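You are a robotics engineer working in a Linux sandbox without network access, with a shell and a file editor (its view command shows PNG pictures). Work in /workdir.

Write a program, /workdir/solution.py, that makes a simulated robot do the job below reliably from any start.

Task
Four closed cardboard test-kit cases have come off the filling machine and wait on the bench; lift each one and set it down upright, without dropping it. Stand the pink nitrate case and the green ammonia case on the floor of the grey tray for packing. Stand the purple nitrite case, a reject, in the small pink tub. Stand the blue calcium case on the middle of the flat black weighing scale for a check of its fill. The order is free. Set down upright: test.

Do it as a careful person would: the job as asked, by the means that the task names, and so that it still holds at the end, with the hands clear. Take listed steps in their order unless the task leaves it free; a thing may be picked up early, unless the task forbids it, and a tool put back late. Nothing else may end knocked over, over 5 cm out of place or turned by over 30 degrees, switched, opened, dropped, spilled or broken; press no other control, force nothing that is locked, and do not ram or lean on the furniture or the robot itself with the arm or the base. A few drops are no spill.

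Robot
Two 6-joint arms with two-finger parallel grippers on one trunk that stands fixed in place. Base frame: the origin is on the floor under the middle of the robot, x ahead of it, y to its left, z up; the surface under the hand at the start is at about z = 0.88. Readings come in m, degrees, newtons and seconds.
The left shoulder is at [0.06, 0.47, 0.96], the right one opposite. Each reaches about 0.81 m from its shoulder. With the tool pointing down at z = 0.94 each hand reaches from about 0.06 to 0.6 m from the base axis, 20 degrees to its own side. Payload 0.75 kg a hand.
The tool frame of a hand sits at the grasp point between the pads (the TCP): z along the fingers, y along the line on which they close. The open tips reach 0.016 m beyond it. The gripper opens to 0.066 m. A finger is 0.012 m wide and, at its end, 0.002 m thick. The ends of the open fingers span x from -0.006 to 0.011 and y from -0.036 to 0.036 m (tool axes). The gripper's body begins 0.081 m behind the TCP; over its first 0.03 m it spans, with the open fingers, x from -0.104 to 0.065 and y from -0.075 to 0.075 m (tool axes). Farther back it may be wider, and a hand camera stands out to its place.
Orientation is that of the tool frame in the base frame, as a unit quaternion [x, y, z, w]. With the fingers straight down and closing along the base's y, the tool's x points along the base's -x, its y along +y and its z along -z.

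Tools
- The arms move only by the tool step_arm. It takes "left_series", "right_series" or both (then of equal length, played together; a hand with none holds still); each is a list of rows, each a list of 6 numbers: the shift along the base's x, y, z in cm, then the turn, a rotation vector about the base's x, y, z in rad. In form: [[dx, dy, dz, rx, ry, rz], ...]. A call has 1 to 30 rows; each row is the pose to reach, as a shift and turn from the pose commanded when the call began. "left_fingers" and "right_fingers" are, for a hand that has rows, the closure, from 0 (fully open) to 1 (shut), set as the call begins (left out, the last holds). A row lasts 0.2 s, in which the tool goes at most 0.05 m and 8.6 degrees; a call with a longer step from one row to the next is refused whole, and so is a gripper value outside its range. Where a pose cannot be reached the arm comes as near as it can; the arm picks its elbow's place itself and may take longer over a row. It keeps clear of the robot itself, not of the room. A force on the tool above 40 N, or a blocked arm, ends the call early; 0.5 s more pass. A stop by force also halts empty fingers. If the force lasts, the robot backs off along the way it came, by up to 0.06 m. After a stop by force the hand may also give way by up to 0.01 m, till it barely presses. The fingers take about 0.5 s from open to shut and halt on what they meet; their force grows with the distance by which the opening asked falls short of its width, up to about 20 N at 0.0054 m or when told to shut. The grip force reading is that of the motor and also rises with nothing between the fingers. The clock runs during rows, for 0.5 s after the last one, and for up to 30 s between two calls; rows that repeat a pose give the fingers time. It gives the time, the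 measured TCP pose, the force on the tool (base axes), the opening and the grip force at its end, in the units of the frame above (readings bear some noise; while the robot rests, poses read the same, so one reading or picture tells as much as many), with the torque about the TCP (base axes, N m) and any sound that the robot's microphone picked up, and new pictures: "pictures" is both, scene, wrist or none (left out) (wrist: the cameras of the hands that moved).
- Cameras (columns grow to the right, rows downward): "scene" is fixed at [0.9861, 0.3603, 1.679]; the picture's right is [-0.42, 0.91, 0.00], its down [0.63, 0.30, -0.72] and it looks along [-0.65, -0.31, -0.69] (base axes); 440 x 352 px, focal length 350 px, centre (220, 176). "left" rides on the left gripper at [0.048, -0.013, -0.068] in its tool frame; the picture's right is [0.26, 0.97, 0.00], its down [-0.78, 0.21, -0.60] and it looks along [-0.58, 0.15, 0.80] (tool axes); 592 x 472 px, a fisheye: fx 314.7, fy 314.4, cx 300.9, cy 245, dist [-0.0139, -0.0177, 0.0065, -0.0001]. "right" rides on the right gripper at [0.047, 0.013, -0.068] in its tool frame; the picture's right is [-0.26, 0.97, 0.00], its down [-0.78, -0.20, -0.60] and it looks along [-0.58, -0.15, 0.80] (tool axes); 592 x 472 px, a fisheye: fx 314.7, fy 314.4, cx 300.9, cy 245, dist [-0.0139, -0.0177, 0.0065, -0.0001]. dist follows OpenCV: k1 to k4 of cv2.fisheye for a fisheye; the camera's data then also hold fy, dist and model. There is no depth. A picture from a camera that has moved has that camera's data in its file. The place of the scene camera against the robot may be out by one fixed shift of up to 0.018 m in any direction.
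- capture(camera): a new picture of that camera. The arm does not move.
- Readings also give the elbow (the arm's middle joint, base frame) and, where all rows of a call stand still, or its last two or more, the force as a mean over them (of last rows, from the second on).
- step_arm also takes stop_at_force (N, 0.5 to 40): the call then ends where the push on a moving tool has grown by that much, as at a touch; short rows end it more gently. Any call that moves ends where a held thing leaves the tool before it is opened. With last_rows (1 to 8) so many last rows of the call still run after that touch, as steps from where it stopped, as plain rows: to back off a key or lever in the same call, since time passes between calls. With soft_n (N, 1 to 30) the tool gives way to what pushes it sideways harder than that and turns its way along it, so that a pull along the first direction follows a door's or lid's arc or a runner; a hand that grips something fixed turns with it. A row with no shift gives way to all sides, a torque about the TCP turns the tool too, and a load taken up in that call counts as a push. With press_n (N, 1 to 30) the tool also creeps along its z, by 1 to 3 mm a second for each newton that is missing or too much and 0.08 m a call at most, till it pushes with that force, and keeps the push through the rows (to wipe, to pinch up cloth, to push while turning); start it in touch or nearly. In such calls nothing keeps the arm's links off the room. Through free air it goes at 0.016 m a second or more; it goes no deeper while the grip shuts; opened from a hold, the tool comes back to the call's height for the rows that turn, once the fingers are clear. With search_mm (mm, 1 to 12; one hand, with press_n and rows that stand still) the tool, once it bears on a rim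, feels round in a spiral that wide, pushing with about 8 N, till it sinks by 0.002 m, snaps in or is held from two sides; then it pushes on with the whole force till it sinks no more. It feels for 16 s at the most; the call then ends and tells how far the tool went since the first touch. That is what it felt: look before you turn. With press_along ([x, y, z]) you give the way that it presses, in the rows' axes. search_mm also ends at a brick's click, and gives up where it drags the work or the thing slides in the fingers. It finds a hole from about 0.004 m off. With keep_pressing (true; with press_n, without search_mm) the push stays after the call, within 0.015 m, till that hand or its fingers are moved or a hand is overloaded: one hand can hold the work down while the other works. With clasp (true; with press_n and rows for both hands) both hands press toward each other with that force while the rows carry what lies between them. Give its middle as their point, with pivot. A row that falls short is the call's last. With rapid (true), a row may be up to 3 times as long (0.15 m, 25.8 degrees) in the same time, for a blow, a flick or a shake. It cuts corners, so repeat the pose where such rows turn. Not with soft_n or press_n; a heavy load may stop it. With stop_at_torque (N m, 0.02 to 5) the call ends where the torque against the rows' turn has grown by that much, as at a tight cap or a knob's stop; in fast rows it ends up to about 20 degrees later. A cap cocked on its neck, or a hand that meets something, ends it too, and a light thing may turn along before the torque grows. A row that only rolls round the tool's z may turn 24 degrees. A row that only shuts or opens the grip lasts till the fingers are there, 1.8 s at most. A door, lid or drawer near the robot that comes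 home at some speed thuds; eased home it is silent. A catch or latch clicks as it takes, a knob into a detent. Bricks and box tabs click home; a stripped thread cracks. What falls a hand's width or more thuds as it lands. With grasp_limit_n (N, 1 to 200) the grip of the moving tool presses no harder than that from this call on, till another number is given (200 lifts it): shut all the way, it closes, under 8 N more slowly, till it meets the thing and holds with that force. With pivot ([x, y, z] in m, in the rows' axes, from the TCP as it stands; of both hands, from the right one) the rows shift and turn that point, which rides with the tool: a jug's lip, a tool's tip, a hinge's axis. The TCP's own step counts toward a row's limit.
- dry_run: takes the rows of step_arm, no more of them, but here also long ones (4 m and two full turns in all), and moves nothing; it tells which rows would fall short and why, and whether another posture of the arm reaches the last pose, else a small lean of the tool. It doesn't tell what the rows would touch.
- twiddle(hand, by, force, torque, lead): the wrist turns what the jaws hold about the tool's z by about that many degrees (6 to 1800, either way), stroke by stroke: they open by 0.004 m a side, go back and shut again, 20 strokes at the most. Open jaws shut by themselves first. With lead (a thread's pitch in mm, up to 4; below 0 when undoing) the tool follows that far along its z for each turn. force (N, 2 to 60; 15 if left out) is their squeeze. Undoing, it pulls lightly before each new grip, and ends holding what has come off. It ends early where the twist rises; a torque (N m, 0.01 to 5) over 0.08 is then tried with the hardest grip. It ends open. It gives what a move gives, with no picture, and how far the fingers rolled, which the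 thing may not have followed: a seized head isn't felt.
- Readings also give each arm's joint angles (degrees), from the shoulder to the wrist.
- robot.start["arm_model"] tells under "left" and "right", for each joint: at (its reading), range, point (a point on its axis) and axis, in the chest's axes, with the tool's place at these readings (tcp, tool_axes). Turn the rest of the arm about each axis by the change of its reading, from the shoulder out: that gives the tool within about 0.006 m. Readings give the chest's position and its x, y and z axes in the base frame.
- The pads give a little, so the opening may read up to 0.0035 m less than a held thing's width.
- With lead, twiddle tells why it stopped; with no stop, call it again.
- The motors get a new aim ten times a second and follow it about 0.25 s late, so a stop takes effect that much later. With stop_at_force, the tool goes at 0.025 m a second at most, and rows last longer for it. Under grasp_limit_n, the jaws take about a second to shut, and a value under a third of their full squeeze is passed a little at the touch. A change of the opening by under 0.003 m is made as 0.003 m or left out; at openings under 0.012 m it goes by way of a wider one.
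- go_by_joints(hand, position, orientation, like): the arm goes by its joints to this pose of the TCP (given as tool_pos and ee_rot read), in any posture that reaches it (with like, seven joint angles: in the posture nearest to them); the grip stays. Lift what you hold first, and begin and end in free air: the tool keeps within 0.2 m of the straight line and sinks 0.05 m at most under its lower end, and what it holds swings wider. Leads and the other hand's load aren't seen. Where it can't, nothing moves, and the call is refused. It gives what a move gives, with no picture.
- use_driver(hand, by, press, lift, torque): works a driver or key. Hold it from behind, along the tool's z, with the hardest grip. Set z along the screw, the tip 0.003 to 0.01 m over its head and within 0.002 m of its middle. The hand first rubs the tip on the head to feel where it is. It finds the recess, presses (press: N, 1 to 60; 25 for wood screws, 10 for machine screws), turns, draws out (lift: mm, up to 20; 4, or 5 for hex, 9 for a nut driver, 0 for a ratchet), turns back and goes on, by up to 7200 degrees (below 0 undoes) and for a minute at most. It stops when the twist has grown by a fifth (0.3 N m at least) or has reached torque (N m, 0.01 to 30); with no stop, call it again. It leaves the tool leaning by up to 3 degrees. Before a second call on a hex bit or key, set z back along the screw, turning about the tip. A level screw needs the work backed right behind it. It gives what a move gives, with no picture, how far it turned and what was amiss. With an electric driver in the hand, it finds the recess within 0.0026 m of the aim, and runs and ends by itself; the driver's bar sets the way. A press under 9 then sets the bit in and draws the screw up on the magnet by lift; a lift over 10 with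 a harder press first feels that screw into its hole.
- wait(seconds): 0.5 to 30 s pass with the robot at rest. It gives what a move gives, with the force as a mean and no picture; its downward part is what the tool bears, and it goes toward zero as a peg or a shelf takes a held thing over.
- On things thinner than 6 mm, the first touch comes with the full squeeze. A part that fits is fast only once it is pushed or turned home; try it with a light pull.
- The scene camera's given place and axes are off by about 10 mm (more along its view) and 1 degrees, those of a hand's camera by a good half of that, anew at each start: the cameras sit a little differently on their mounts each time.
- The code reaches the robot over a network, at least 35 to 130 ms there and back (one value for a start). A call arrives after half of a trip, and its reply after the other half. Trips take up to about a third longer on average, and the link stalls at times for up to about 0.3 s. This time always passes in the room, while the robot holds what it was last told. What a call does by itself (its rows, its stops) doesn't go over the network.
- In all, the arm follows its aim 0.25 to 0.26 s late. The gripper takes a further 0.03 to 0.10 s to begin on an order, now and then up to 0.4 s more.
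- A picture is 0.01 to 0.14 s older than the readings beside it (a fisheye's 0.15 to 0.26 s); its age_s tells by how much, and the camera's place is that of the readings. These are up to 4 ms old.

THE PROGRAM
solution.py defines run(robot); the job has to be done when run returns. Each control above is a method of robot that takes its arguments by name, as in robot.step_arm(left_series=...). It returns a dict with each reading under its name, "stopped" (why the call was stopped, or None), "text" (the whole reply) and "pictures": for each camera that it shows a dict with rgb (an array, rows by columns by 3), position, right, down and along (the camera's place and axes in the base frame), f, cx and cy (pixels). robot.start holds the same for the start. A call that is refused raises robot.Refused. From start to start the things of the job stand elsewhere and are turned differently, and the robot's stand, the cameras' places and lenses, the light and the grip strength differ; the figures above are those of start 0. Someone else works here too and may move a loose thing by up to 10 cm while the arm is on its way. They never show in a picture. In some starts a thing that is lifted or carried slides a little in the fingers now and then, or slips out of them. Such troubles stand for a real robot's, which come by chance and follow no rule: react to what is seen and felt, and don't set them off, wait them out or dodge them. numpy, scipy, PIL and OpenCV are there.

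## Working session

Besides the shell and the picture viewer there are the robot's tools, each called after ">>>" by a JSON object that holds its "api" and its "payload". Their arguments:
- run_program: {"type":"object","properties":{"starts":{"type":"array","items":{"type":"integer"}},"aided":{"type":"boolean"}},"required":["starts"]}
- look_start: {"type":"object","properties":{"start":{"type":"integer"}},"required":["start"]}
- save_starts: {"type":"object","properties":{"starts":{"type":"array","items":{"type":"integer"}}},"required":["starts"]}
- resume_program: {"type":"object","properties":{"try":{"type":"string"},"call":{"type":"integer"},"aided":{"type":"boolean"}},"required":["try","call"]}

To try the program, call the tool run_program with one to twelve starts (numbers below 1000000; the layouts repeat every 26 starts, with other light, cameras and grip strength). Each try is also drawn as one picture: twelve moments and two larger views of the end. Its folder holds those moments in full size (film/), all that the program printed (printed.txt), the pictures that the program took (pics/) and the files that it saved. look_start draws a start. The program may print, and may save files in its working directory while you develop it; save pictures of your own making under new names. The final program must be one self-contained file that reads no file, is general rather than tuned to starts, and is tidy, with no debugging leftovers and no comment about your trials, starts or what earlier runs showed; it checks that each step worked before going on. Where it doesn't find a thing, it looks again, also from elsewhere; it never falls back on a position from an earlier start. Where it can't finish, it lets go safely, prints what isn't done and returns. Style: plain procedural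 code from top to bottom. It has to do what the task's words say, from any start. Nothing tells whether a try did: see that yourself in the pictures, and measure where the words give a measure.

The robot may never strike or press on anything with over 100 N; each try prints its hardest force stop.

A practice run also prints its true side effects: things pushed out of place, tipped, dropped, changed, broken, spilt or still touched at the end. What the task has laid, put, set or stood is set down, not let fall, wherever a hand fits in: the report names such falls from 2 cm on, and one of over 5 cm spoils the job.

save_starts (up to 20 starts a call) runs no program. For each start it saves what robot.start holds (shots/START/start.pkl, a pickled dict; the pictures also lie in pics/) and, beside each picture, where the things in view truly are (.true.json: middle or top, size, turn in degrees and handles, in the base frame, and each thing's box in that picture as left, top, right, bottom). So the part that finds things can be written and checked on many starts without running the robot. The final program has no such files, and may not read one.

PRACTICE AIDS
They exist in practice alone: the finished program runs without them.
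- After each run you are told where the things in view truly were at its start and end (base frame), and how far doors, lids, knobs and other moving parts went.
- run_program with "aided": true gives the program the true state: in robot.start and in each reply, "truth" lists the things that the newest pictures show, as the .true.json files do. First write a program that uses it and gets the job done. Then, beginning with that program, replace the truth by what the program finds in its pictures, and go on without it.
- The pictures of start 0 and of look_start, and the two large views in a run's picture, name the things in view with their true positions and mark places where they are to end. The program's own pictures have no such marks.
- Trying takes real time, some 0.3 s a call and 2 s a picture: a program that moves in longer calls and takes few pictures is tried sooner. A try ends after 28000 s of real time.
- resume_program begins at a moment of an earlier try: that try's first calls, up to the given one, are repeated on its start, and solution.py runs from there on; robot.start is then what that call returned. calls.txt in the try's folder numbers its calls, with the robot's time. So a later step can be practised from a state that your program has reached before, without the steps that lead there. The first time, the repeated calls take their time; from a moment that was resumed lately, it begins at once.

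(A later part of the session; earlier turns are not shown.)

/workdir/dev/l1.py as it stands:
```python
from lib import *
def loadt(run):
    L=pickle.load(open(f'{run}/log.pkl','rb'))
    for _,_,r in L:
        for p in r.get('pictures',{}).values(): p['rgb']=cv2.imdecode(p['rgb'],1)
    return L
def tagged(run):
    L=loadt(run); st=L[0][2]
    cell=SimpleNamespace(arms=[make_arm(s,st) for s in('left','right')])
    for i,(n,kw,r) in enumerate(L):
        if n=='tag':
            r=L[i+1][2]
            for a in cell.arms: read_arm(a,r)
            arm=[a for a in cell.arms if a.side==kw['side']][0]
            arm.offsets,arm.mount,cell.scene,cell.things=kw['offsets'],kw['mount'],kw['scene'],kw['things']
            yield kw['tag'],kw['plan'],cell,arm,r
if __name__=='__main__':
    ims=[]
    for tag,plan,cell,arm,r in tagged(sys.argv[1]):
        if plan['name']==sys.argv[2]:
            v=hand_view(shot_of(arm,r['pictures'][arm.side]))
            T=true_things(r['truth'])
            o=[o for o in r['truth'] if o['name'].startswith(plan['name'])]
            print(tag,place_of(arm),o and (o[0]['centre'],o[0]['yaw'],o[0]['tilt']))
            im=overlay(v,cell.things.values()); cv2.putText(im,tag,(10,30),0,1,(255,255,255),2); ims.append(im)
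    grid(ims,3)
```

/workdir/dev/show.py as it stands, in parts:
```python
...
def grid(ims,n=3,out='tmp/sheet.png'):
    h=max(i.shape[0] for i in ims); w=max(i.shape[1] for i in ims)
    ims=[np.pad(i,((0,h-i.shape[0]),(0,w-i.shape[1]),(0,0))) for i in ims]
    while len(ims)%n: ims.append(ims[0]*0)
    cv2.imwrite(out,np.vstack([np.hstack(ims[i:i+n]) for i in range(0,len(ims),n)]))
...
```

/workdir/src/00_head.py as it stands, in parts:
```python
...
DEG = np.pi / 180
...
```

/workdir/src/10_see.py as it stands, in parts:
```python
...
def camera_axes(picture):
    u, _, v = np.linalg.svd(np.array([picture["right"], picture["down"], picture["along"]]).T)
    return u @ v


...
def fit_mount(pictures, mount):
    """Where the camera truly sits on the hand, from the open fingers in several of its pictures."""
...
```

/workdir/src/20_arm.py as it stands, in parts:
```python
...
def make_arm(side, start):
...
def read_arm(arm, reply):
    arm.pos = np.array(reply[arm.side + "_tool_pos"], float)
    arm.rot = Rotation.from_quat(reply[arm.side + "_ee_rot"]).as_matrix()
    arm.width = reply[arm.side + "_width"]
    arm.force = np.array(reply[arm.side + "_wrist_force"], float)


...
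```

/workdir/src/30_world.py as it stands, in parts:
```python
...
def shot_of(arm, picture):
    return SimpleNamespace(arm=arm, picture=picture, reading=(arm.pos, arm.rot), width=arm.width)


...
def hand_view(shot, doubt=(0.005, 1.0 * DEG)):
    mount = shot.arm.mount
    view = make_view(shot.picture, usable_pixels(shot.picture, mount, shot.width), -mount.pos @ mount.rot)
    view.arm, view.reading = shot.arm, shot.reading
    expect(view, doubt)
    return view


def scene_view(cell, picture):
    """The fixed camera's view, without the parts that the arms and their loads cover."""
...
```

>>> {"api": "run_program", "payload": {"starts": [122,123,124,125,126,127,128,129,130,131,132,134]}}

```text
start 122: the program ran to its end; ended at 574 s after 276 calls; force stops 0; side effects: none; picture: runs/008_start122/film.png
truly, at the start (base frame, m): nitrate test kit middle [0.318, -0.296, 0.94], turned -131.0 degrees; grey tray top [0.359, -0.004, 0.883], turned -89.0 degrees; ammonia test kit middle [0.298, 0.206, 0.94], turned 133.0 degrees; nitrite test kit middle [0.319, 0.406, 0.94], turned 98.0 degrees; pink tub top [0.463, 0.276, 0.883], turned -175.0 degrees; calcium test kit middle [0.455, -0.343, 0.94], turned 15.0 degrees; bench scale pan top [0.622, 0.0, 0.898], turned 90.0 degrees; grey tray middle [0.359, -0.004, 0.93], turned -89.0 degrees; pink tub middle [0.463, 0.276, 0.92], turned -175.0 degrees; drill driver direction switch middle [0.622, 0.288, 1.044], slid to -0.005 (shut -0.005, open 0.005); pencil middle [0.53, -0.17, 0.884], turned 95.0 degrees; drill driver middle [0.628, 0.294, 1.02], turned -15.0 degrees; drill driver trigger middle [0.634, 0.314, 1.033], slid to -0.0 (shut 0.0, open 0.008); assembly bench second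 drawer middle [0.445, 0.245, 0.768], slid to 0.0 (shut 0.0, open 0.34); assembly bench third drawer middle [0.445, -0.245, 0.768], slid to 0.0 (shut 0.0, open 0.34); drill battery middle [0.633, 0.312, 0.905], turned -15.0 degrees
truly, at the end (base frame, m): nitrate test kit middle [0.356, -0.059, 0.944], turned -179.0 degrees; ammonia test kit middle [0.357, 0.053, 0.944], turned 180.0 degrees; nitrite test kit middle [0.464, 0.275, 0.944], turned -176.0 degrees; pink tub top [0.465, 0.275, 0.883], turned -176.0 degrees; calcium test kit middle [0.616, 0.001, 0.958], turned 48.0 degrees; bench scale pan top [0.622, 0.0, 0.898], turned 90.0 degrees; pink tub middle [0.465, 0.275, 0.92], turned -176.0 degrees; drill driver direction switch middle [0.622, 0.288, 1.044], slid to -0.005 (shut -0.005, open 0.005); drill driver chuck middle [0.652, 0.382, 1.08], turned to 0.0 degrees (shut 0.0, open 360.0); drill driver middle [0.628, 0.294, 1.02], turned -15.0 degrees; drill driver trigger middle [0.634, 0.314, 1.033], slid to -0.0 (shut 0.0, open 0.008)
truly, parts that move: drill driver direction switch slides from -5 (shut) to 5 (open) mm: -5 at the start, -5 to -5 on the way, -5 at the end; drill driver trigger slides from 0 (shut) to 8 (open) mm: -0 at the start, -0 to -0 on the way, -0 at the end; assembly bench second drawer slides from 0 (shut) to 340 (open) mm: 0 at the start, 0 to 0 on the way, 0 at the end; assembly bench third drawer slides from 0 (shut) to 340 (open) mm: 0 at the start, 0 to 0 on the way, 0 at the end; drill driver chuck turns from 0 (shut) to 360 (open) degrees: 0 at the start, 0 to 0 on the way, 0 at the end; spare ball valve handle turns from 0 (shut) to 90 (open) degrees: 0 at the start, 0 to 0 on the way, 0 at the end; drill driver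 battery release button slides from 0 (shut) to 4 (open) mm: -0 at the start, -0 to -0 on the way, -0 at the end; assembly bench first drawer slides from 0 (shut) to 340 (open) mm: 0 at the start, 0 to 0 on the way, 0 at the end

start 123: the program ran to its end; ended at 265 s after 141 calls; force stops 0; side effects: none; picture: runs/008_start123/film.png
truly, at the start (base frame, m): nitrate test kit middle [0.361, -0.266, 0.94], turned -141.0 degrees; grey tray top [0.4, 0.0, 0.883], turned 90.0 degrees; ammonia test kit middle [0.291, 0.283, 0.94], turned -23.0 degrees; nitrite test kit middle [0.289, 0.417, 0.94], turned 16.0 degrees; pink tub top [0.455, 0.263, 0.883], turned -179.0 degrees; calcium test kit middle [0.52, -0.314, 0.94], turned 113.0 degrees; bench scale pan top [0.622, 0.0, 0.898], turned 90.0 degrees; grey tray middle [0.4, 0.0, 0.93], turned 90.0 degrees; pink tub middle [0.455, 0.263, 0.92], turned -179.0 degrees; pencil middle [0.53, -0.17, 0.884], turned 95.0 degrees; drill driver direction switch middle [0.622, 0.288, 1.044], slid to -0.005 (shut -0.005, open 0.005); drill driver middle [0.628, 0.294, 1.02], turned -15.0 degrees; drill driver trigger middle [0.634, 0.314, 1.033], slid to -0.0 (shut 0.0, open 0.008); assembly bench second drawer middle [0.445, 0.245, 0.768], slid to 0.0 (shut 0.0, open 0.34); assembly bench third drawer middle [0.445, -0.245, 0.768], slid to 0.0 (shut 0.0, open 0.34); drill driver chuck middle [0.652, 0.382, 1.08], turned to 0.0 degrees (shut 0.0, open 360.0)
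truly, at the end (base frame, m): nitrate test kit middle [0.399, -0.059, 0.944], turned -180.0 degrees; grey tray top [0.4, 0.0, 0.883], turned 90.0 degrees; ammonia test kit middle [0.401, 0.058, 0.944], turned -11.0 degrees; nitrite test kit middle [0.46, 0.262, 0.944], turned 1.0 degrees; calcium test kit middle [0.618, -0.002, 0.958], turned -140.0 degrees; pink tub middle [0.457, 0.262, 0.92], turned -179.0 degrees; drill driver direction switch middle [0.622, 0.288, 1.044], slid to -0.005 (shut -0.005, open 0.005); drill driver middle [0.628, 0.294, 1.02], turned -15.0 degrees; drill driver chuck middle [0.652, 0.382, 1.08], turned to 0.0 degrees (shut 0.0, open 360.0); drill driver trigger middle [0.634, 0.314, 1.033], slid to -0.0 (shut 0.0, open 0.008)
truly, parts that move: drill driver direction switch slides from -5 (shut) to 5 (open) mm: -5 at the start, -5 to -5 on the way, -5 at the end; drill driver trigger slides from 0 (shut) to 8 (open) mm: -0 at the start, -0 to -0 on the way, -0 at the end; assembly bench second drawer slides from 0 (shut) to 340 (open) mm: 0 at the start, 0 to 0 on the way, 0 at the end; assembly bench third drawer slides from 0 (shut) to 340 (open) mm: 0 at the start, 0 to 0 on the way, 0 at the end; drill driver chuck turns from 0 (shut) to 360 (open) degrees: 0 at the start, 0 to 0 on the way, 0 at the end; spare ball valve handle turns from 0 (shut) to 90 (open) degrees: 0 at the start, 0 to 0 on the way, 0 at the end; moisture meter power switch turns from -7 (shut) to 7 (open) degrees: -7 at the start, -7 to -7 on the way, -7 at the end; hot glue gun power switch turns from -7 (shut) to 7 (open) degrees: -7 at the start, -7 to -7 on the way, -7 at the end

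start 124: the program ran to its end; ended at 255 s after 132 calls; force stops 0; side effects: none; picture: runs/008_start124/film.png
truly, at the start (base frame, m): nitrate test kit middle [0.432, -0.26, 0.94], turned -96.0 degrees; grey tray top [0.4, -0.05, 0.883], turned 90.0 degrees; ammonia test kit middle [0.282, 0.209, 0.94], turned 124.0 degrees; nitrite test kit middle [0.393, 0.399, 0.94], turned 95.0 degrees; pink tub top [0.468, 0.205, 0.883], turned 0.0 degrees; calcium test kit middle [0.423, -0.377, 0.94], turned 5.0 degrees; bench scale pan top [0.622, -0.05, 0.898], turned 90.0 degrees; grey tray middle [0.4, -0.05, 0.93], turned 90.0 degrees; pink tub middle [0.468, 0.205, 0.92], turned 0.0 degrees; pencil middle [0.53, -0.22, 0.884], turned 95.0 degrees; assembly bench second drawer middle [0.445, 0.195, 0.768], slid to 0.0 (shut 0.0, open 0.34); drill driver direction switch middle [0.622, 0.238, 1.044], slid to -0.005 (shut -0.005, open 0.005); drill driver middle [0.628, 0.244, 1.02], turned -15.0 degrees; drill driver trigger middle [0.634, 0.264, 1.033], slid to -0.0 (shut 0.0, open 0.008); assembly bench third drawer middle [0.445, -0.295, 0.768], slid to 0.0 (shut 0.0, open 0.34); bench scale middle [0.64, -0.05, 0.889], turned 90.0 degrees
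truly, at the end (base frame, m): nitrate test kit middle [0.401, -0.108, 0.944], turned 180.0 degrees; ammonia test kit middle [0.401, 0.009, 0.944], turned 150.0 degrees; nitrite test kit middle [0.468, 0.203, 0.944], turned -180.0 degrees; pink tub top [0.471, 0.204, 0.883], turned 0.0 degrees; calcium test kit middle [0.617, -0.047, 0.958], turned 50.0 degrees; pink tub middle [0.471, 0.204, 0.92], turned 0.0 degrees; drill driver chuck middle [0.652, 0.332, 1.08], turned to 0.0 degrees (shut 0.0, open 360.0); drill driver direction switch middle [0.622, 0.238, 1.044], slid to -0.005 (shut -0.005, open 0.005); drill driver trigger middle [0.634, 0.264, 1.033], slid to -0.0 (shut 0.0, open 0.008); drill driver middle [0.628, 0.244, 1.02], turned -15.0 degrees
truly, parts that move: assembly bench second drawer slides from 0 (shut) to 340 (open) mm: 0 at the start, 0 to 0 on the way, 0 at the end; drill driver direction switch slides from -5 (shut) to 5 (open) mm: -5 at the start, -5 to -5 on the way, -5 at the end; drill driver trigger slides from 0 (shut) to 8 (open) mm: -0 at the start, -0 to -0 on the way, -0 at the end; assembly bench third drawer slides from 0 (shut) to 340 (open) mm: 0 at the start, 0 to 0 on the way, 0 at the end; drill driver chuck turns from 0 (shut) to 360 (open) degrees: 0 at the start, 0 to 0 on the way, 0 at the end; drill driver battery release button slides from 0 (shut) to 4 (open) mm: -0 at the start, -0 to -0 on the way, -0 at the end; assembly bench fourth drawer slides from 0 (shut) to 340 (open) mm: 0 at the start, 0 to 0 on the way, 0 at the end; spare ball valve handle turns from 0 (shut) to 90 (open) degrees: 0 at the start, 0 to 0 on the way, 0 at the end

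start 125: the program ran to its end; ended at 260 s after 134 calls; force stops 1, the hardest at 40 N; side effects: none; picture: runs/008_start125/film.png
truly, at the start (base frame, m): nitrate test kit middle [0.361, -0.262, 0.94], turned 99.0 degrees; grey tray top [0.381, 0.033, 0.883], turned 85.0 degrees; ammonia test kit middle [0.287, 0.293, 0.94], turned -28.0 degrees; nitrite test kit middle [0.286, 0.382, 0.94], turned 170.0 degrees; pink tub top [0.425, 0.337, 0.883], turned -95.0 degrees; calcium test kit middle [0.494, -0.305, 0.94], turned 164.0 degrees; bench scale pan top [0.622, 0.05, 0.898], turned 90.0 degrees; pink tub middle [0.425, 0.337, 0.92], turned -95.0 degrees; grey tray middle [0.381, 0.033, 0.93], turned 85.0 degrees; drill driver direction switch middle [0.621, 0.338, 1.044], slid to -0.005 (shut -0.005, open 0.005); drill driver middle [0.628, 0.344, 1.02], turned -15.0 degrees; drill driver trigger middle [0.634, 0.365, 1.033], slid to -0.0 (shut 0.0, open 0.008); pencil middle [0.53, -0.12, 0.884], turned 95.0 degrees; assembly bench second drawer middle [0.445, 0.295, 0.768], slid to 0.0 (shut 0.0, open 0.34); drill driver chuck middle [0.652, 0.432, 1.08], turned to 0.0 degrees (shut 0.0, open 360.0); drill battery middle [0.633, 0.362, 0.905], turned -15.0 degrees
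truly, at the end (base frame, m): nitrate test kit middle [0.377, -0.024, 0.944], turned -165.0 degrees; grey tray top [0.381, 0.033, 0.883], turned 85.0 degrees; ammonia test kit middle [0.387, 0.093, 0.944], turned -6.0 degrees; nitrite test kit middle [0.427, 0.34, 0.944], turned 86.0 degrees; pink tub top [0.425, 0.337, 0.883], turned -95.0 degrees; calcium test kit middle [0.618, 0.05, 0.958], turned -130.0 degrees; pink tub middle [0.425, 0.337, 0.92], turned -95.0 degrees; drill driver direction switch middle [0.621, 0.338, 1.044], slid to -0.005 (shut -0.005, open 0.005); drill driver middle [0.628, 0.344, 1.02], turned -15.0 degrees; drill driver trigger middle [0.634, 0.365, 1.033], slid to -0.0 (shut 0.0, open 0.008); drill driver chuck middle [0.652, 0.432, 1.08], turned to 0.0 degrees (shut 0.0, open 360.0)
truly, parts that move: drill driver direction switch slides from -5 (shut) to 5 (open) mm: -5 at the start, -5 to -5 on the way, -5 at the end; drill driver trigger slides from 0 (shut) to 8 (open) mm: -0 at the start, -0 to -0 on the way, -0 at the end; assembly bench second drawer slides from 0 (shut) to 340 (open) mm: 0 at the start, 0 to 0 on the way, 0 at the end; drill driver chuck turns from 0 (shut) to 360 (open) degrees: 0 at the start, 0 to 0 on the way, 0 at the end; bench scale tare button slides from 0 (shut) to 2 (open) mm: -0 at the start, -0 to -0 on the way, -0 at the end; assembly bench third drawer slides from 0 (shut) to 340 (open) mm: 0 at the start, 0 to 0 on the way, 0 at the end; assembly bench fourth drawer slides from 0 (shut) to 340 (open) mm: 0 at the start, 0 to 0 on the way, 0 at the end; spare ball valve handle turns from 0 (shut) to 90 (open) degrees: 0 at the start, 0 to 0 on the way, 0 at the end

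start 126: the program ran to its end; ended at 266 s after 125 calls; force stops 0; side effects: none; picture: runs/008_start126/film.png
truly, at the start (base frame, m): nitrate test kit middle [0.408, -0.233, 0.94], turned 6.0 degrees; grey tray top [0.4, 0.0, 0.883], turned 90.0 degrees; ammonia test kit middle [0.3, 0.22, 0.94], turned 90.0 degrees; nitrite test kit middle [0.3, 0.34, 0.94], turned 90.0 degrees; pink tub top [0.441, 0.291, 0.883], turned 63.0 degrees; calcium test kit middle [0.452, -0.313, 0.94], turned 5.0 degrees; bench scale pan top [0.622, 0.0, 0.898], turned 90.0 degrees; grey tray middle [0.4, 0.0, 0.93], turned 90.0 degrees; pink tub middle [0.441, 0.291, 0.92], turned 63.0 degrees; pencil middle [0.53, -0.17, 0.884], turned 95.0 degrees; assembly bench second drawer middle [0.445, 0.245, 0.768], slid to 0.0 (shut 0.0, open 0.34); drill driver direction switch middle [0.622, 0.288, 1.044], slid to -0.005 (shut -0.005, open 0.005); drill driver middle [0.628, 0.294, 1.02], turned -15.0 degrees; assembly bench third drawer middle [0.445, -0.245, 0.768], slid to 0.0 (shut 0.0, open 0.34); drill driver trigger middle [0.634, 0.314, 1.033], slid to -0.0 (shut 0.0, open 0.008); bench scale middle [0.64, 0.0, 0.889], turned 90.0 degrees
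truly, at the end (base frame, m): nitrate test kit middle [0.4, -0.06, 0.944], turned 1.0 degrees; grey tray top [0.4, 0.0, 0.883], turned 90.0 degrees; ammonia test kit middle [0.401, 0.06, 0.944], turned 180.0 degrees; nitrite test kit middle [0.444, 0.291, 0.944], turned -118.0 degrees; pink tub top [0.442, 0.291, 0.883], turned 62.0 degrees; calcium test kit middle [0.621, -0.002, 0.958], turned 60.0 degrees; pink tub middle [0.442, 0.291, 0.92], turned 62.0 degrees; drill driver direction switch middle [0.622, 0.288, 1.044], slid to -0.005 (shut -0.005, open 0.005); drill driver chuck middle [0.652, 0.382, 1.08], turned to 0.0 degrees (shut 0.0, open 360.0); drill driver middle [0.628, 0.294, 1.02], turned -15.0 degrees; drill driver trigger middle [0.634, 0.314, 1.033], slid to -0.0 (shut 0.0, open 0.008)
truly, parts that move: assembly bench second drawer slides from 0 (shut) to 340 (open) mm: 0 at the start, 0 to 0 on the way, 0 at the end; drill driver direction switch slides from -5 (shut) to 5 (open) mm: -5 at the start, -5 to -5 on the way, -5 at the end; assembly bench third drawer slides from 0 (shut) to 340 (open) mm: 0 at the start, 0 to 0 on the way, 0 at the end; drill driver trigger slides from 0 (shut) to 8 (open) mm: -0 at the start, -0 to -0 on the way, -0 at the end; drill driver chuck turns from 0 (shut) to 360 (open) degrees: 0 at the start, 0 to 0 on the way, 0 at the end; drill driver battery release button slides from 0 (shut) to 4 (open) mm: -0 at the start, -0 to -0 on the way, -0 at the end; bench scale tare button slides from 0 (shut) to 2 (open) mm: -0 at the start, -0 to -0 on the way, -0 at the end; assembly bench fourth drawer slides from 0 (shut) to 340 (open) mm: 0 at the start, 0 to 0 on the way, 0 at the end

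start 127: the program ran to its end; ended at 259 s after 131 calls; force stops 0; side effects: none; picture: runs/008_start127/film.png
truly, at the start (base frame, m): nitrate test kit middle [0.302, -0.274, 0.94], turned -172.0 degrees; grey tray top [0.4, -0.05, 0.883], turned 90.0 degrees; ammonia test kit middle [0.297, 0.184, 0.94], turned 126.0 degrees; nitrite test kit middle [0.339, 0.37, 0.94], turned -118.0 degrees; pink tub top [0.467, 0.211, 0.883], turned -172.0 degrees; calcium test kit middle [0.413, -0.356, 0.94], turned 95.0 degrees; bench scale pan top [0.622, -0.05, 0.898], turned 90.0 degrees; grey tray middle [0.4, -0.05, 0.93], turned 90.0 degrees; pink tub middle [0.467, 0.211, 0.92], turned -172.0 degrees; pencil middle [0.53, -0.22, 0.884], turned 95.0 degrees; drill driver direction switch middle [0.622, 0.238, 1.044], slid to -0.005 (shut -0.005, open 0.005); drill driver middle [0.628, 0.244, 1.02], turned -15.0 degrees; bench scale middle [0.64, -0.05, 0.889], turned 90.0 degrees; drill driver trigger middle [0.634, 0.264, 1.033], slid to -0.0 (shut 0.0, open 0.008); assembly bench third drawer middle [0.445, -0.295, 0.768], slid to 0.0 (shut 0.0, open 0.34); assembly bench second drawer middle [0.445, 0.195, 0.768], slid to 0.0 (shut 0.0, open 0.34)
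truly, at the end (base frame, m): nitrate test kit middle [0.402, -0.108, 0.944], turned -179.0 degrees; grey tray top [0.401, -0.05, 0.883], turned 90.0 degrees; ammonia test kit middle [0.4, 0.005, 0.944], turned 160.0 degrees; nitrite test kit middle [0.465, 0.208, 0.944], turned 8.0 degrees; calcium test kit middle [0.619, -0.052, 0.958], turned 42.0 degrees; pink tub middle [0.469, 0.211, 0.92], turned -172.0 degrees; drill driver chuck middle [0.652, 0.332, 1.08], turned to 0.0 degrees (shut 0.0, open 360.0); drill driver direction switch middle [0.622, 0.238, 1.044], slid to -0.005 (shut -0.005, open 0.005); drill driver trigger middle [0.634, 0.264, 1.033], slid to -0.0 (shut 0.0, open 0.008); drill driver middle [0.628, 0.244, 1.02], turned -15.0 degrees
truly, parts that move: drill driver direction switch slides from -5 (shut) to 5 (open) mm: -5 at the start, -5 to -5 on the way, -5 at the end; drill driver trigger slides from 0 (shut) to 8 (open) mm: -0 at the start, -0 to -0 on the way, -0 at the end; assembly bench third drawer slides from 0 (shut) to 340 (open) mm: 0 at the start, 0 to 0 on the way, 0 at the end; assembly bench second drawer slides from 0 (shut) to 340 (open) mm: 0 at the start, 0 to 0 on the way, 0 at the end; drill driver chuck turns from 0 (shut) to 360 (open) degrees: 0 at the start, 0 to 0 on the way, 0 at the end; drill driver battery release button slides from 0 (shut) to 4 (open) mm: -0 at the start, -0 to -0 on the way, -0 at the end; spare ball valve handle turns from 0 (shut) to 90 (open) degrees: 0 at the start, 0 to 0 on the way, 0 at the end; assembly bench fourth drawer slides from 0 (shut) to 340 (open) mm: 0 at the start, 0 to 0 on the way, 0 at the end

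start 128: the program ran to its end; ended at 249 s after 130 calls; force stops 1, the hardest at 40 N; side effects: none; picture: runs/008_start128/film.png
truly, at the start (base frame, m): nitrate test kit middle [0.368, -0.274, 0.94], turned -177.0 degrees; grey tray top [0.367, -0.074, 0.883], turned -95.0 degrees; ammonia test kit middle [0.299, 0.18, 0.94], turned 150.0 degrees; nitrite test kit middle [0.378, 0.452, 0.94], turned 166.0 degrees; pink tub top [0.464, 0.263, 0.883], turned -2.0 degrees; calcium test kit middle [0.46, -0.303, 0.94], turned 94.0 degrees; bench scale pan top [0.622, 0.0, 0.898], turned 90.0 degrees; grey tray middle [0.367, -0.074, 0.93], turned -95.0 degrees; pink tub middle [0.464, 0.263, 0.92], turned -2.0 degrees; pencil middle [0.53, -0.17, 0.884], turned 95.0 degrees; assembly bench second drawer middle [0.445, 0.245, 0.768], slid to 0.0 (shut 0.0, open 0.34); drill driver direction switch middle [0.622, 0.288, 1.044], slid to -0.005 (shut -0.005, open 0.005); assembly bench third drawer middle [0.445, -0.245, 0.768], slid to 0.0 (shut 0.0, open 0.34); drill driver middle [0.628, 0.294, 1.02], turned -15.0 degrees; drill driver trigger middle [0.634, 0.314, 1.033], slid to -0.0 (shut 0.0, open 0.008); bench scale middle [0.64, 0.0, 0.889], turned 90.0 degrees
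truly, at the end (base frame, m): nitrate test kit middle [0.36, -0.135, 0.944], turned 176.0 degrees; grey tray top [0.368, -0.074, 0.883], turned -95.0 degrees; ammonia test kit middle [0.374, -0.02, 0.944], turned 155.0 degrees; nitrite test kit middle [0.467, 0.262, 0.944], turned 178.0 degrees; calcium test kit middle [0.618, -0.002, 0.958], turned 51.0 degrees; pink tub middle [0.466, 0.262, 0.92], turned -2.0 degrees; drill driver direction switch middle [0.622, 0.288, 1.044], slid to -0.005 (shut -0.005, open 0.005); grey tray middle [0.368, -0.074, 0.93], turned -95.0 degrees; drill driver chuck middle [0.652, 0.382, 1.08], turned to 0.0 degrees (shut 0.0, open 360.0); drill driver middle [0.628, 0.294, 1.02], turned -15.0 degrees; drill driver trigger middle [0.634, 0.314, 1.033], slid to -0.0 (shut 0.0, open 0.008)
truly, parts that move: assembly bench second drawer slides from 0 (shut) to 340 (open) mm: 0 at the start, 0 to 0 on the way, 0 at the end; drill driver direction switch slides from -5 (shut) to 5 (open) mm: -5 at the start, -5 to -5 on the way, -5 at the end; assembly bench third drawer slides from 0 (shut) to 340 (open) mm: 0 at the start, 0 to 0 on the way, 0 at the end; drill driver trigger slides from 0 (shut) to 8 (open) mm: -0 at the start, -0 to -0 on the way, -0 at the end; drill driver chuck turns from 0 (shut) to 360 (open) degrees: 0 at the start, 0 to 0 on the way, 0 at the end; drill driver battery release button slides from 0 (shut) to 4 (open) mm: -0 at the start, -0 to -0 on the way, -0 at the end; assembly bench fourth drawer slides from 0 (shut) to 340 (open) mm: 0 at the start, 0 to 0 on the way, 0 at the end; hot glue gun trigger slides from 0 (shut) to 12 (open) mm: -0 at the start, -0 to -0 on the way, -0 at the end

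start 129: the program ran to its end; ended at 257 s after 129 calls; force stops 0; side effects: none; picture: runs/008_start129/film.png
truly, at the start (base frame, m): nitrate test kit middle [0.327, -0.358, 0.94], turned -150.0 degrees; grey tray top [0.37, -0.009, 0.883], turned 105.0 degrees; ammonia test kit middle [0.309, 0.234, 0.94], turned 89.0 degrees; nitrite test kit middle [0.293, 0.434, 0.94], turned -52.0 degrees; pink tub top [0.458, 0.339, 0.883], turned 3.0 degrees; calcium test kit middle [0.508, -0.355, 0.94], turned -165.0 degrees; bench scale pan top [0.622, 0.0, 0.898], turned 90.0 degrees; grey tray middle [0.37, -0.009, 0.93], turned 105.0 degrees; pink tub middle [0.458, 0.339, 0.92], turned 3.0 degrees; pencil middle [0.53, -0.17, 0.884], turned 95.0 degrees; drill driver direction switch middle [0.622, 0.288, 1.044], slid to -0.005 (shut -0.005, open 0.005); drill driver middle [0.628, 0.294, 1.02], turned -15.0 degrees; drill driver trigger middle [0.634, 0.314, 1.033], slid to -0.0 (shut 0.0, open 0.008); assembly bench second drawer middle [0.445, 0.245, 0.768], slid to 0.0 (shut 0.0, open 0.34); assembly bench third drawer middle [0.445, -0.245, 0.768], slid to 0.0 (shut 0.0, open 0.34); drill driver chuck middle [0.652, 0.382, 1.08], turned to 0.0 degrees (shut 0.0, open 360.0)
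truly, at the end (base frame, m): nitrate test kit middle [0.386, -0.066, 0.944], turned -165.0 degrees; grey tray top [0.37, -0.009, 0.883], turned 105.0 degrees; ammonia test kit middle [0.352, 0.049, 0.944], turned -175.0 degrees; nitrite test kit middle [0.463, 0.34, 0.944], turned 3.0 degrees; calcium test kit middle [0.621, -0.004, 0.958], turned -139.0 degrees; pink tub middle [0.461, 0.339, 0.92], turned 2.0 degrees; drill driver direction switch middle [0.622, 0.288, 1.044], slid to -0.005 (shut -0.005, open 0.005); drill driver middle [0.628, 0.294, 1.02], turned -15.0 degrees; drill driver chuck middle [0.652, 0.382, 1.08], turned to 0.0 degrees (shut 0.0, open 360.0); drill driver trigger middle [0.634, 0.314, 1.033], slid to -0.0 (shut 0.0, open 0.008)
truly, parts that move: drill driver direction switch slides from -5 (shut) to 5 (open) mm: -5 at the start, -5 to -5 on the way, -5 at the end; drill driver trigger slides from 0 (shut) to 8 (open) mm: -0 at the start, -0 to -0 on the way, -0 at the end; assembly bench second drawer slides from 0 (shut) to 340 (open) mm: 0 at the start, 0 to 0 on the way, 0 at the end; assembly bench third drawer slides from 0 (shut) to 340 (open) mm: 0 at the start, 0 to 0 on the way, 0 at the end; drill driver chuck turns from 0 (shut) to 360 (open) degrees: 0 at the start, 0 to 0 on the way, 0 at the end; drill driver battery release button slides from 0 (shut) to 4 (open) mm: -0 at the start, -0 to -0 on the way, -0 at the end; assembly bench fourth drawer slides from 0 (shut) to 340 (open) mm: 0 at the start, 0 to 0 on the way, 0 at the end; spare ball valve handle turns from 0 (shut) to 90 (open) degrees: 0 at the start, 0 to 0 on the way, 0 at the end

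start 130: the program ran to its end; ended at 252 s after 125 calls; force stops 0; side effects: none; picture: runs/008_start130/film.png
truly, at the start (base frame, m): nitrate test kit middle [0.338, -0.251, 0.94], turned 117.0 degrees; grey tray top [0.388, -0.024, 0.883], turned -98.0 degrees; ammonia test kit middle [0.294, 0.249, 0.94], turned 170.0 degrees; nitrite test kit middle [0.329, 0.466, 0.94], turned 81.0 degrees; pink tub top [0.462, 0.285, 0.883], turned -11.0 degrees; calcium test kit middle [0.544, -0.343, 0.94], turned -102.0 degrees; bench scale pan top [0.622, 0.0, 0.898], turned 90.0 degrees; grey tray middle [0.388, -0.024, 0.93], turned -98.0 degrees; pink tub middle [0.462, 0.285, 0.92], turned -11.0 degrees; drill driver direction switch middle [0.622, 0.288, 1.044], slid to -0.005 (shut -0.005, open 0.005); drill driver middle [0.628, 0.294, 1.02], turned -15.0 degrees; pencil middle [0.53, -0.17, 0.884], turned 95.0 degrees; drill driver trigger middle [0.634, 0.314, 1.033], slid to -0.0 (shut 0.0, open 0.008); assembly bench second drawer middle [0.445, 0.245, 0.768], slid to 0.0 (shut 0.0, open 0.34); drill battery middle [0.633, 0.312, 0.905], turned -15.0 degrees; drill driver chuck middle [0.652, 0.382, 1.08], turned to 0.0 degrees (shut 0.0, open 360.0)
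truly, at the end (base frame, m): nitrate test kit middle [0.381, -0.082, 0.944], turned -7.0 degrees; grey tray top [0.388, -0.024, 0.883], turned -98.0 degrees; ammonia test kit middle [0.396, 0.037, 0.944], turned 172.0 degrees; nitrite test kit middle [0.466, 0.286, 0.944], turned -10.0 degrees; calcium test kit middle [0.614, 0.001, 0.958], turned -130.0 degrees; bench scale pan top [0.622, 0.0, 0.898], turned 90.0 degrees; pink tub middle [0.464, 0.285, 0.92], turned -11.0 degrees; drill driver direction switch middle [0.622, 0.288, 1.044], slid to -0.005 (shut -0.005, open 0.005); drill driver middle [0.628, 0.294, 1.02], turned -15.0 degrees; drill driver chuck middle [0.652, 0.382, 1.08], turned to 0.0 degrees (shut 0.0, open 360.0); drill driver trigger middle [0.634, 0.314, 1.033], slid to -0.0 (shut 0.0, open 0.008)
truly, parts that move: drill driver direction switch slides from -5 (shut) to 5 (open) mm: -5 at the start, -5 to -5 on the way, -5 at the end; drill driver trigger slides from 0 (shut) to 8 (open) mm: -0 at the start, -0 to -0 on the way, -0 at the end; assembly bench second drawer slides from 0 (shut) to 340 (open) mm: 0 at the start, 0 to 0 on the way, 0 at the end; drill driver chuck turns from 0 (shut) to 360 (open) degrees: 0 at the start, 0 to 0 on the way, 0 at the end; assembly bench third drawer slides from 0 (shut) to 340 (open) mm: 0 at the start, 0 to 0 on the way, 0 at the end; hot glue gun trigger slides from 0 (shut) to 12 (open) mm: -0 at the start, -0 to -0 on the way, -0 at the end; hot glue gun power switch turns from -7 (shut) to 7 (open) degrees: -7 at the start, -7 to -7 on the way, -7 at the end; bench scale tare button slides from 0 (shut) to 2 (open) mm: -0 at the start, -0 to -0 on the way, -0 at the end

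start 131: the program ran to its end; ended at 264 s after 135 calls; force stops 0; side effects: none; picture: runs/008_start131/film.png
truly, at the start (base frame, m): nitrate test kit middle [0.368, -0.274, 0.94], turned 91.0 degrees; grey tray top [0.4, 0.0, 0.883], turned 90.0 degrees; ammonia test kit middle [0.282, 0.223, 0.94], turned -48.0 degrees; nitrite test kit middle [0.299, 0.397, 0.94], turned -68.0 degrees; pink tub top [0.476, 0.256, 0.883], turned 180.0 degrees; calcium test kit middle [0.467, -0.286, 0.94], turned -137.0 degrees; bench scale pan top [0.622, 0.0, 0.898], turned 90.0 degrees; grey tray middle [0.4, 0.0, 0.93], turned 90.0 degrees; pink tub middle [0.476, 0.256, 0.92], turned 180.0 degrees; pencil middle [0.53, -0.17, 0.884], turned 95.0 degrees; drill driver direction switch middle [0.622, 0.288, 1.044], slid to -0.005 (shut -0.005, open 0.005); drill driver middle [0.628, 0.294, 1.02], turned -15.0 degrees; drill driver trigger middle [0.634, 0.314, 1.033], slid to -0.0 (shut 0.0, open 0.008); assembly bench third drawer middle [0.445, -0.245, 0.768], slid to 0.0 (shut 0.0, open 0.34); assembly bench second drawer middle [0.445, 0.245, 0.768], slid to 0.0 (shut 0.0, open 0.34); drill driver chuck middle [0.652, 0.382, 1.08], turned to 0.0 degrees (shut 0.0, open 360.0)
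truly, at the end (base frame, m): nitrate test kit middle [0.402, -0.057, 0.944], turned -179.0 degrees; grey tray top [0.401, 0.0, 0.883], turned 90.0 degrees; ammonia test kit middle [0.398, 0.059, 0.944], turned 0.0 degrees; nitrite test kit middle [0.477, 0.255, 0.944], turned 0.0 degrees; calcium test kit middle [0.62, -0.002, 0.958], turned -130.0 degrees; pink tub middle [0.479, 0.255, 0.92], turned 180.0 degrees; drill driver direction switch middle [0.622, 0.288, 1.044], slid to -0.005 (shut -0.005, open 0.005); drill driver chuck middle [0.652, 0.382, 1.08], turned to 0.0 degrees (shut 0.0, open 360.0); drill driver middle [0.628, 0.294, 1.02], turned -15.0 degrees; drill driver trigger middle [0.634, 0.314, 1.033], slid to -0.0 (shut 0.0, open 0.008)
truly, parts that move: drill driver direction switch slides from -5 (shut) to 5 (open) mm: -5 at the start, -5 to -5 on the way, -5 at the end; drill driver trigger slides from 0 (shut) to 8 (open) mm: -0 at the start, -0 to -0 on the way, -0 at the end; assembly bench third drawer slides from 0 (shut) to 340 (open) mm: 0 at the start, 0 to 0 on the way, 0 at the end; assembly bench second drawer slides from 0 (shut) to 340 (open) mm: 0 at the start, 0 to 0 on the way, 0 at the end; drill driver chuck turns from 0 (shut) to 360 (open) degrees: 0 at the start, 0 to 0 on the way, 0 at the end; bench scale tare button slides from 0 (shut) to 2 (open) mm: -0 at the start, -0 to -0 on the way, -0 at the end; assembly bench first drawer slides from 0 (shut) to 340 (open) mm: 0 at the start, 0 to 0 on the way, 0 at the end; drill driver battery release button slides from 0 (shut) to 4 (open) mm: -0 at the start, -0 to -0 on the way, -0 at the end

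start 132: the program ran to its end; ended at 262 s after 133 calls; force stops 0; side effects: none; picture: runs/008_start132/film.png
truly, at the start (base frame, m): nitrate test kit middle [0.365, -0.257, 0.94], turned 173.0 degrees; grey tray top [0.336, -0.013, 0.883], turned 90.0 degrees; ammonia test kit middle [0.276, 0.263, 0.94], turned 100.0 degrees; nitrite test kit middle [0.273, 0.412, 0.94], turned 88.0 degrees; pink tub top [0.447, 0.261, 0.883], turned -10.0 degrees; calcium test kit middle [0.459, -0.372, 0.94], turned 151.0 degrees; bench scale pan top [0.622, 0.0, 0.898], turned 90.0 degrees; grey tray middle [0.336, -0.013, 0.93], turned 90.0 degrees; pink tub middle [0.447, 0.261, 0.92], turned -10.0 degrees; drill driver direction switch middle [0.622, 0.288, 1.044], slid to -0.005 (shut -0.005, open 0.005); pencil middle [0.53, -0.17, 0.884], turned 95.0 degrees; drill driver middle [0.628, 0.294, 1.02], turned -15.0 degrees; drill driver trigger middle [0.634, 0.314, 1.033], slid to -0.0 (shut 0.0, open 0.008); assembly bench second drawer middle [0.445, 0.245, 0.768], slid to 0.0 (shut 0.0, open 0.34); drill driver chuck middle [0.652, 0.382, 1.08], turned to 0.0 degrees (shut 0.0, open 360.0); drill battery middle [0.633, 0.312, 0.905], turned -15.0 degrees
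truly, at the end (base frame, m): nitrate test kit middle [0.336, -0.072, 0.944], turned -180.0 degrees; grey tray top [0.337, -0.013, 0.883], turned 90.0 degrees; ammonia test kit middle [0.337, 0.046, 0.944], turned 180.0 degrees; nitrite test kit middle [0.451, 0.26, 0.944], turned 170.0 degrees; calcium test kit middle [0.619, 0.003, 0.958], turned -139.0 degrees; pink tub middle [0.45, 0.26, 0.92], turned -10.0 degrees; drill driver direction switch middle [0.622, 0.288, 1.044], slid to -0.005 (shut -0.005, open 0.005); drill driver middle [0.628, 0.294, 1.02], turned -15.0 degrees; drill driver chuck middle [0.652, 0.382, 1.08], turned to 0.0 degrees (shut 0.0, open 360.0); drill driver trigger middle [0.634, 0.314, 1.033], slid to -0.0 (shut 0.0, open 0.008)
truly, parts that move: drill driver direction switch slides from -5 (shut) to 5 (open) mm: -5 at the start, -5 to -5 on the way, -5 at the end; drill driver trigger slides from 0 (shut) to 8 (open) mm: -0 at the start, -0 to -0 on the way, -0 at the end; assembly bench second drawer slides from 0 (shut) to 340 (open) mm: 0 at the start, 0 to 0 on the way, 0 at the end; drill driver chuck turns from 0 (shut) to 360 (open) degrees: 0 at the start, 0 to 0 on the way, 0 at the end; drill driver battery release button slides from 0 (shut) to 4 (open) mm: -0 at the start, -0 to -0 on the way, -0 at the end; assembly bench third drawer slides from 0 (shut) to 340 (open) mm: 0 at the start, 0 to 0 on the way, 0 at the end; bench scale tare button slides from 0 (shut) to 2 (open) mm: -0 at the start, -0 to -0 on the way, -0 at the end; assembly bench fourth drawer slides from 0 (shut) to 340 (open) mm: 0 at the start, 0 to 0 on the way, 0 at the end

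start 134: the program ran to its end; ended at 282 s after 137 calls; force stops 3, the hardest at 40 N; side effects: none; picture: runs/008_start134/film.png
truly, at the start (base frame, m): nitrate test kit middle [0.292, -0.301, 0.94], turned 11.0 degrees; grey tray top [0.365, 0.05, 0.883], turned -1.0 degrees; ammonia test kit middle [0.276, 0.301, 0.94], turned -69.0 degrees; nitrite test kit middle [0.377, 0.473, 0.94], turned 144.0 degrees; pink tub top [0.442, 0.298, 0.883], turned 178.0 degrees; calcium test kit middle [0.488, -0.165, 0.94], turned -48.0 degrees; bench scale pan top [0.622, 0.05, 0.898], turned 90.0 degrees; pink tub middle [0.442, 0.298, 0.92], turned 178.0 degrees; grey tray middle [0.365, 0.05, 0.93], turned -1.0 degrees; drill driver direction switch middle [0.622, 0.338, 1.044], slid to -0.005 (shut -0.005, open 0.005); drill driver middle [0.628, 0.344, 1.02], turned -15.0 degrees; drill driver trigger middle [0.634, 0.364, 1.033], slid to -0.0 (shut 0.0, open 0.008); pencil middle [0.532, -0.12, 0.884], turned 97.0 degrees; assembly bench second drawer middle [0.445, 0.295, 0.768], slid to 0.0 (shut 0.0, open 0.34); drill driver chuck middle [0.652, 0.432, 1.08], turned to 0.0 degrees (shut 0.0, open 360.0); drill battery middle [0.633, 0.362, 0.905], turned -15.0 degrees
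truly, at the end (base frame, m): nitrate test kit middle [0.278, 0.053, 0.944], turned 89.0 degrees; grey tray top [0.366, 0.051, 0.883], turned -2.0 degrees; ammonia test kit middle [0.4, 0.049, 0.944], turned -92.0 degrees; nitrite test kit middle [0.447, 0.299, 0.944], turned 178.0 degrees; calcium test kit middle [0.621, 0.049, 0.958], turned 40.0 degrees; pink tub middle [0.444, 0.297, 0.92], turned 178.0 degrees; drill driver direction switch middle [0.622, 0.338, 1.044], slid to -0.005 (shut -0.005, open 0.005); drill driver middle [0.628, 0.344, 1.02], turned -15.0 degrees; drill driver trigger middle [0.634, 0.364, 1.033], slid to -0.0 (shut 0.0, open 0.008); drill driver chuck middle [0.652, 0.432, 1.08], turned to 0.0 degrees (shut 0.0, open 360.0); grey tray middle [0.366, 0.051, 0.93], turned -2.0 degrees
truly, parts that move: drill driver direction switch slides from -5 (shut) to 5 (open) mm: -5 at the start, -5 to -5 on the way, -5 at the end; drill driver trigger slides from 0 (shut) to 8 (open) mm: -0 at the start, -0 to -0 on the way, -0 at the end; assembly bench second drawer slides from 0 (shut) to 340 (open) mm: 0 at the start, 0 to 0 on the way, 0 at the end; drill driver chuck turns from 0 (shut) to 360 (open) degrees: 0 at the start, 0 to 0 on the way, 0 at the end; assembly bench third drawer slides from 0 (shut) to 340 (open) mm: 0 at the start, 0 to 0 on the way, 0 at the end; assembly bench fourth drawer slides from 0 (shut) to 340 (open) mm: 0 at the start, 0 to 0 on the way, 0 at the end; bench scale tare button slides from 0 (shut) to 2 (open) mm: -0 at the start, -0 to -0 on the way, -0 at the end; drill driver battery release button slides from 0 (shut) to 4 (open) mm: -0 at the start, -0 to -0 on the way, -0 at the end
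```

```bash
cd /workdir && python3 dev/sum.py runs/008_*
```

```text
start122 nitrite/l0.6 calcium/r6.8 calcium/r1.3 calcium/r1.1 nitrate/r0.4 ammonia/l0.6 gaps [4, 2, -12, -13, 3, 4] low [23, 15, 25, 5, 21, 20]
       found tray [0.275 0.094 0.88 ] 134 108 794.0
       LOOK AGAIN {'tray', 'nitrate'} None
       found tray [0.259 0.099 0.88 ] 148 90 849.0
       LOOK AGAIN {'tray'} None
       found tray [0.262 0.108 0.88 ] 137 91 850.0
       LOOK AGAIN {'tray'} None
       found tray [0.279 0.09  0.88 ] 134 101 867.0
       grip [53.  11.9 -0.3] 8 0.5 36.0
       LOOK AGAIN {'tray'} None
       found tray [0.26  0.104 0.88 ] 142 88 839.0
       grip calcium plan [55. 28.  0.] [[53.0, 12.0, -0.0], [56.0, 18.0, 0.0], [55.0, 10.0, 1.0]]
       MOVED {'nitrate'} {'nitrate': np.float64(0.3448275862068966)}
       LOOK AGAIN {'scale', 'tray', 'nitrate'} calcium
       grip calcium plan [60. 28.  0.] [[60.0, 12.0, 0.0], [60.0, 10.0, 1.0], [60.0, 28.0, 1.0], [58.0, 9.0, 1.0], [59.0, 7.0, 1.0]]
start123 calcium/r1.9 nitrate/r0.5 ammonia/l0.6 nitrite/l0.6 gaps [0, 1, 2, 2] low [23, 22, 22, 24]
start124 calcium/r1.6 nitrate/r0.5 nitrite/l0.6 ammonia/l0.7 gaps [-1, 1, 2, 3] low [-1, 15, 19, 18]
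start125 nitrate/r0.7 calcium/r2.0 ammonia/l1.8 nitrite/l0.7 gaps [1, 2, 3, 2] low [22, 7, 22, 22]
       weak nitrate 12 20.0 None
start126 nitrite/l0.7 ammonia/l0.7 nitrate/r1.7 calcium/r1.4 gaps [1, 2, 4, 0] low [20, 20, 18, 12]
start127 calcium/r0.7 nitrate/r0.5 nitrite/l0.7 ammonia/l0.8 gaps [2, 2, 2, 3] low [11, 24, 25, 16]
start128 calcium/r1.7 nitrite/l0.6 ammonia/l0.7 nitrate/r2.6 gaps [1, 3, 1, 2] low [1, 24, 22, 24]
start129 nitrate/r0.4 ammonia/l0.6 nitrite/l0.6 calcium/r6.8 gaps [2, 3, 2, 1] low [13, 23, 24, 1]
start130 calcium/r0.9 nitrate/r0.5 ammonia/l0.5 nitrite/l0.7 gaps [2, 2, 12, 1] low [2, 14, 17, 24]
start131 ammonia/l0.5 nitrite/l0.6 nitrate/r1.0 calcium/r1.2 gaps [3, 2, 1, 0] low [25, 12, 19, 1]
start132 nitrate/r0.5 calcium/r0.8 ammonia/l0.5 nitrite/l0.6 gaps [2, 4, 0, 1] low [20, 4, 25, 23]
start134 nitrate/r0.5 ammonia/l0.5 nitrite/l0.6 calcium/r7.4 gaps [2, 2, 2, 1] low [24, 24, 24, 20]
       found tray [0.337 0.051 0.88 ] -1 467 923.0
       weak tray 37 111.0 0.7592592592592593
       weak tray 30 95.0 0.7948717948717948
       weak tray 32 96.0 0.7948717948717948
       cut stopped in row 5 (right hand): the force on the tool passed its limit at 40 N (the readings are from after
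       cut stopped in row 4 (right hand): the force on the tool passed its limit at 40 N (the readings are from after
```

```bash
cd /workdir && cat dev/t2.py | head -30; cat > dev/s1.py <<'EOF'
from l1 import *
import lib
def survey_data(run):
    L=loadt(run); st=L[0][2]; p=st['pictures']['scene']
    cell=SimpleNamespace(arms=[make_arm(s,st) for s in('left','right')],scene=SimpleNamespace(pos=p['position'],rot=camera_axes(p),doubt=(0.015,DEG)),things={},lost=set(),vouched=set())
    shots=[shot_of(a,st['pictures'][a.side]) for a in cell.arms]
    for n,kw,r in L[1:]:
        if n=='capture': scene=r['pictures']['scene']; break
        if n=='step_arm':
            for a in cell.arms: read_arm(a,r)
            shots+=[shot_of(a,r['pictures'][a.side]) for a in cell.arms if a.side in r['pictures']]
    for a in cell.arms: a.mount=fit_mount([s.picture for s in shots if s.arm is a],a.mount)
    return cell,scene,shots
if __name__=='__main__':
    ims=[]
    for run in sys.argv[1:]:
        cell,scene,shots=survey_data(run)
        for v in [scene_view(cell,scene)]+[hand_view(shots[i]) for i in (4,7,10)]:
            m=v.maps; a=cv2.resize(v.picture['rgb'][:,:,::-1],(474,378))
            b=cv2.resize(np.uint8(255*np.clip(np.dstack([m['tray'],m['white'],m['wood']]),0,1)*v.usable[...,None]),(474,378))
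            ims.append(np.vstack([a,b]))
    grid(ims,4)
EOF
python3 dev/s1.py runs/008_start122 runs/008_start134
```

```text
from lib import *
def survey_from(L):
    st=L[0][2]
    cell=SimpleNamespace(arms=[make_arm(s,st) for s in('left','right')])
    p=st['pictures']['scene']; cell.scene=SimpleNamespace(pos=p['position'],rot=camera_axes(p),doubt=(0.015,1*DEG))
    shots=[]; scene=None
    for name,kw,r in L:
        if 'left_tool_pos' in r:
            for a in cell.arms: read_arm(a,r)
        for a in cell.arms:
            if a.side in r['pictures']: shots.append(shot_of(a,r['pictures'][a.side]))
        if 'scene' in r['pictures'] and name!='start' and scene is None: scene=scene_view(cell,r['pictures']['scene'])
        if len(shots)>=12: break
    for a in cell.arms: a.mount=fit_mount([s.picture for s in shots if s.arm is a],a.mount)
    views=map_bench(cell,scene,shots)
    return cell,views
def errs(things,T):
    return ' '.join(f"{n[:7]}({(t.pos[0]-T[n].pos[0])*1e3:.0f},{(t.pos[1]-T[n].pos[1])*1e3:.0f},{wrap(yaw_of(t)-yaw_of(T[n]),np.pi)/DEG:.0f})" for n,t in things.items() if n in T)
if __name__=='__main__':
    ims=[]
    for run_ in sys.argv[1:]:
        t0=time.time(); cell,views=survey_from(load(run_)); T=true_things(start_of(run_))
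        print(start_of(run_),errs(cell.things,T),f'{time.time()-t0:.1f}s')
        for a in cell.arms: print('    ',a.offsets/DEG,len(a.sightings),np.array([length(A@a.offsets-w)/DEG for A,w in a.sightings]).round(1))
        ims.append(overlay(views[0],cell.things.values(),1.3))
    grid(ims,4)
```

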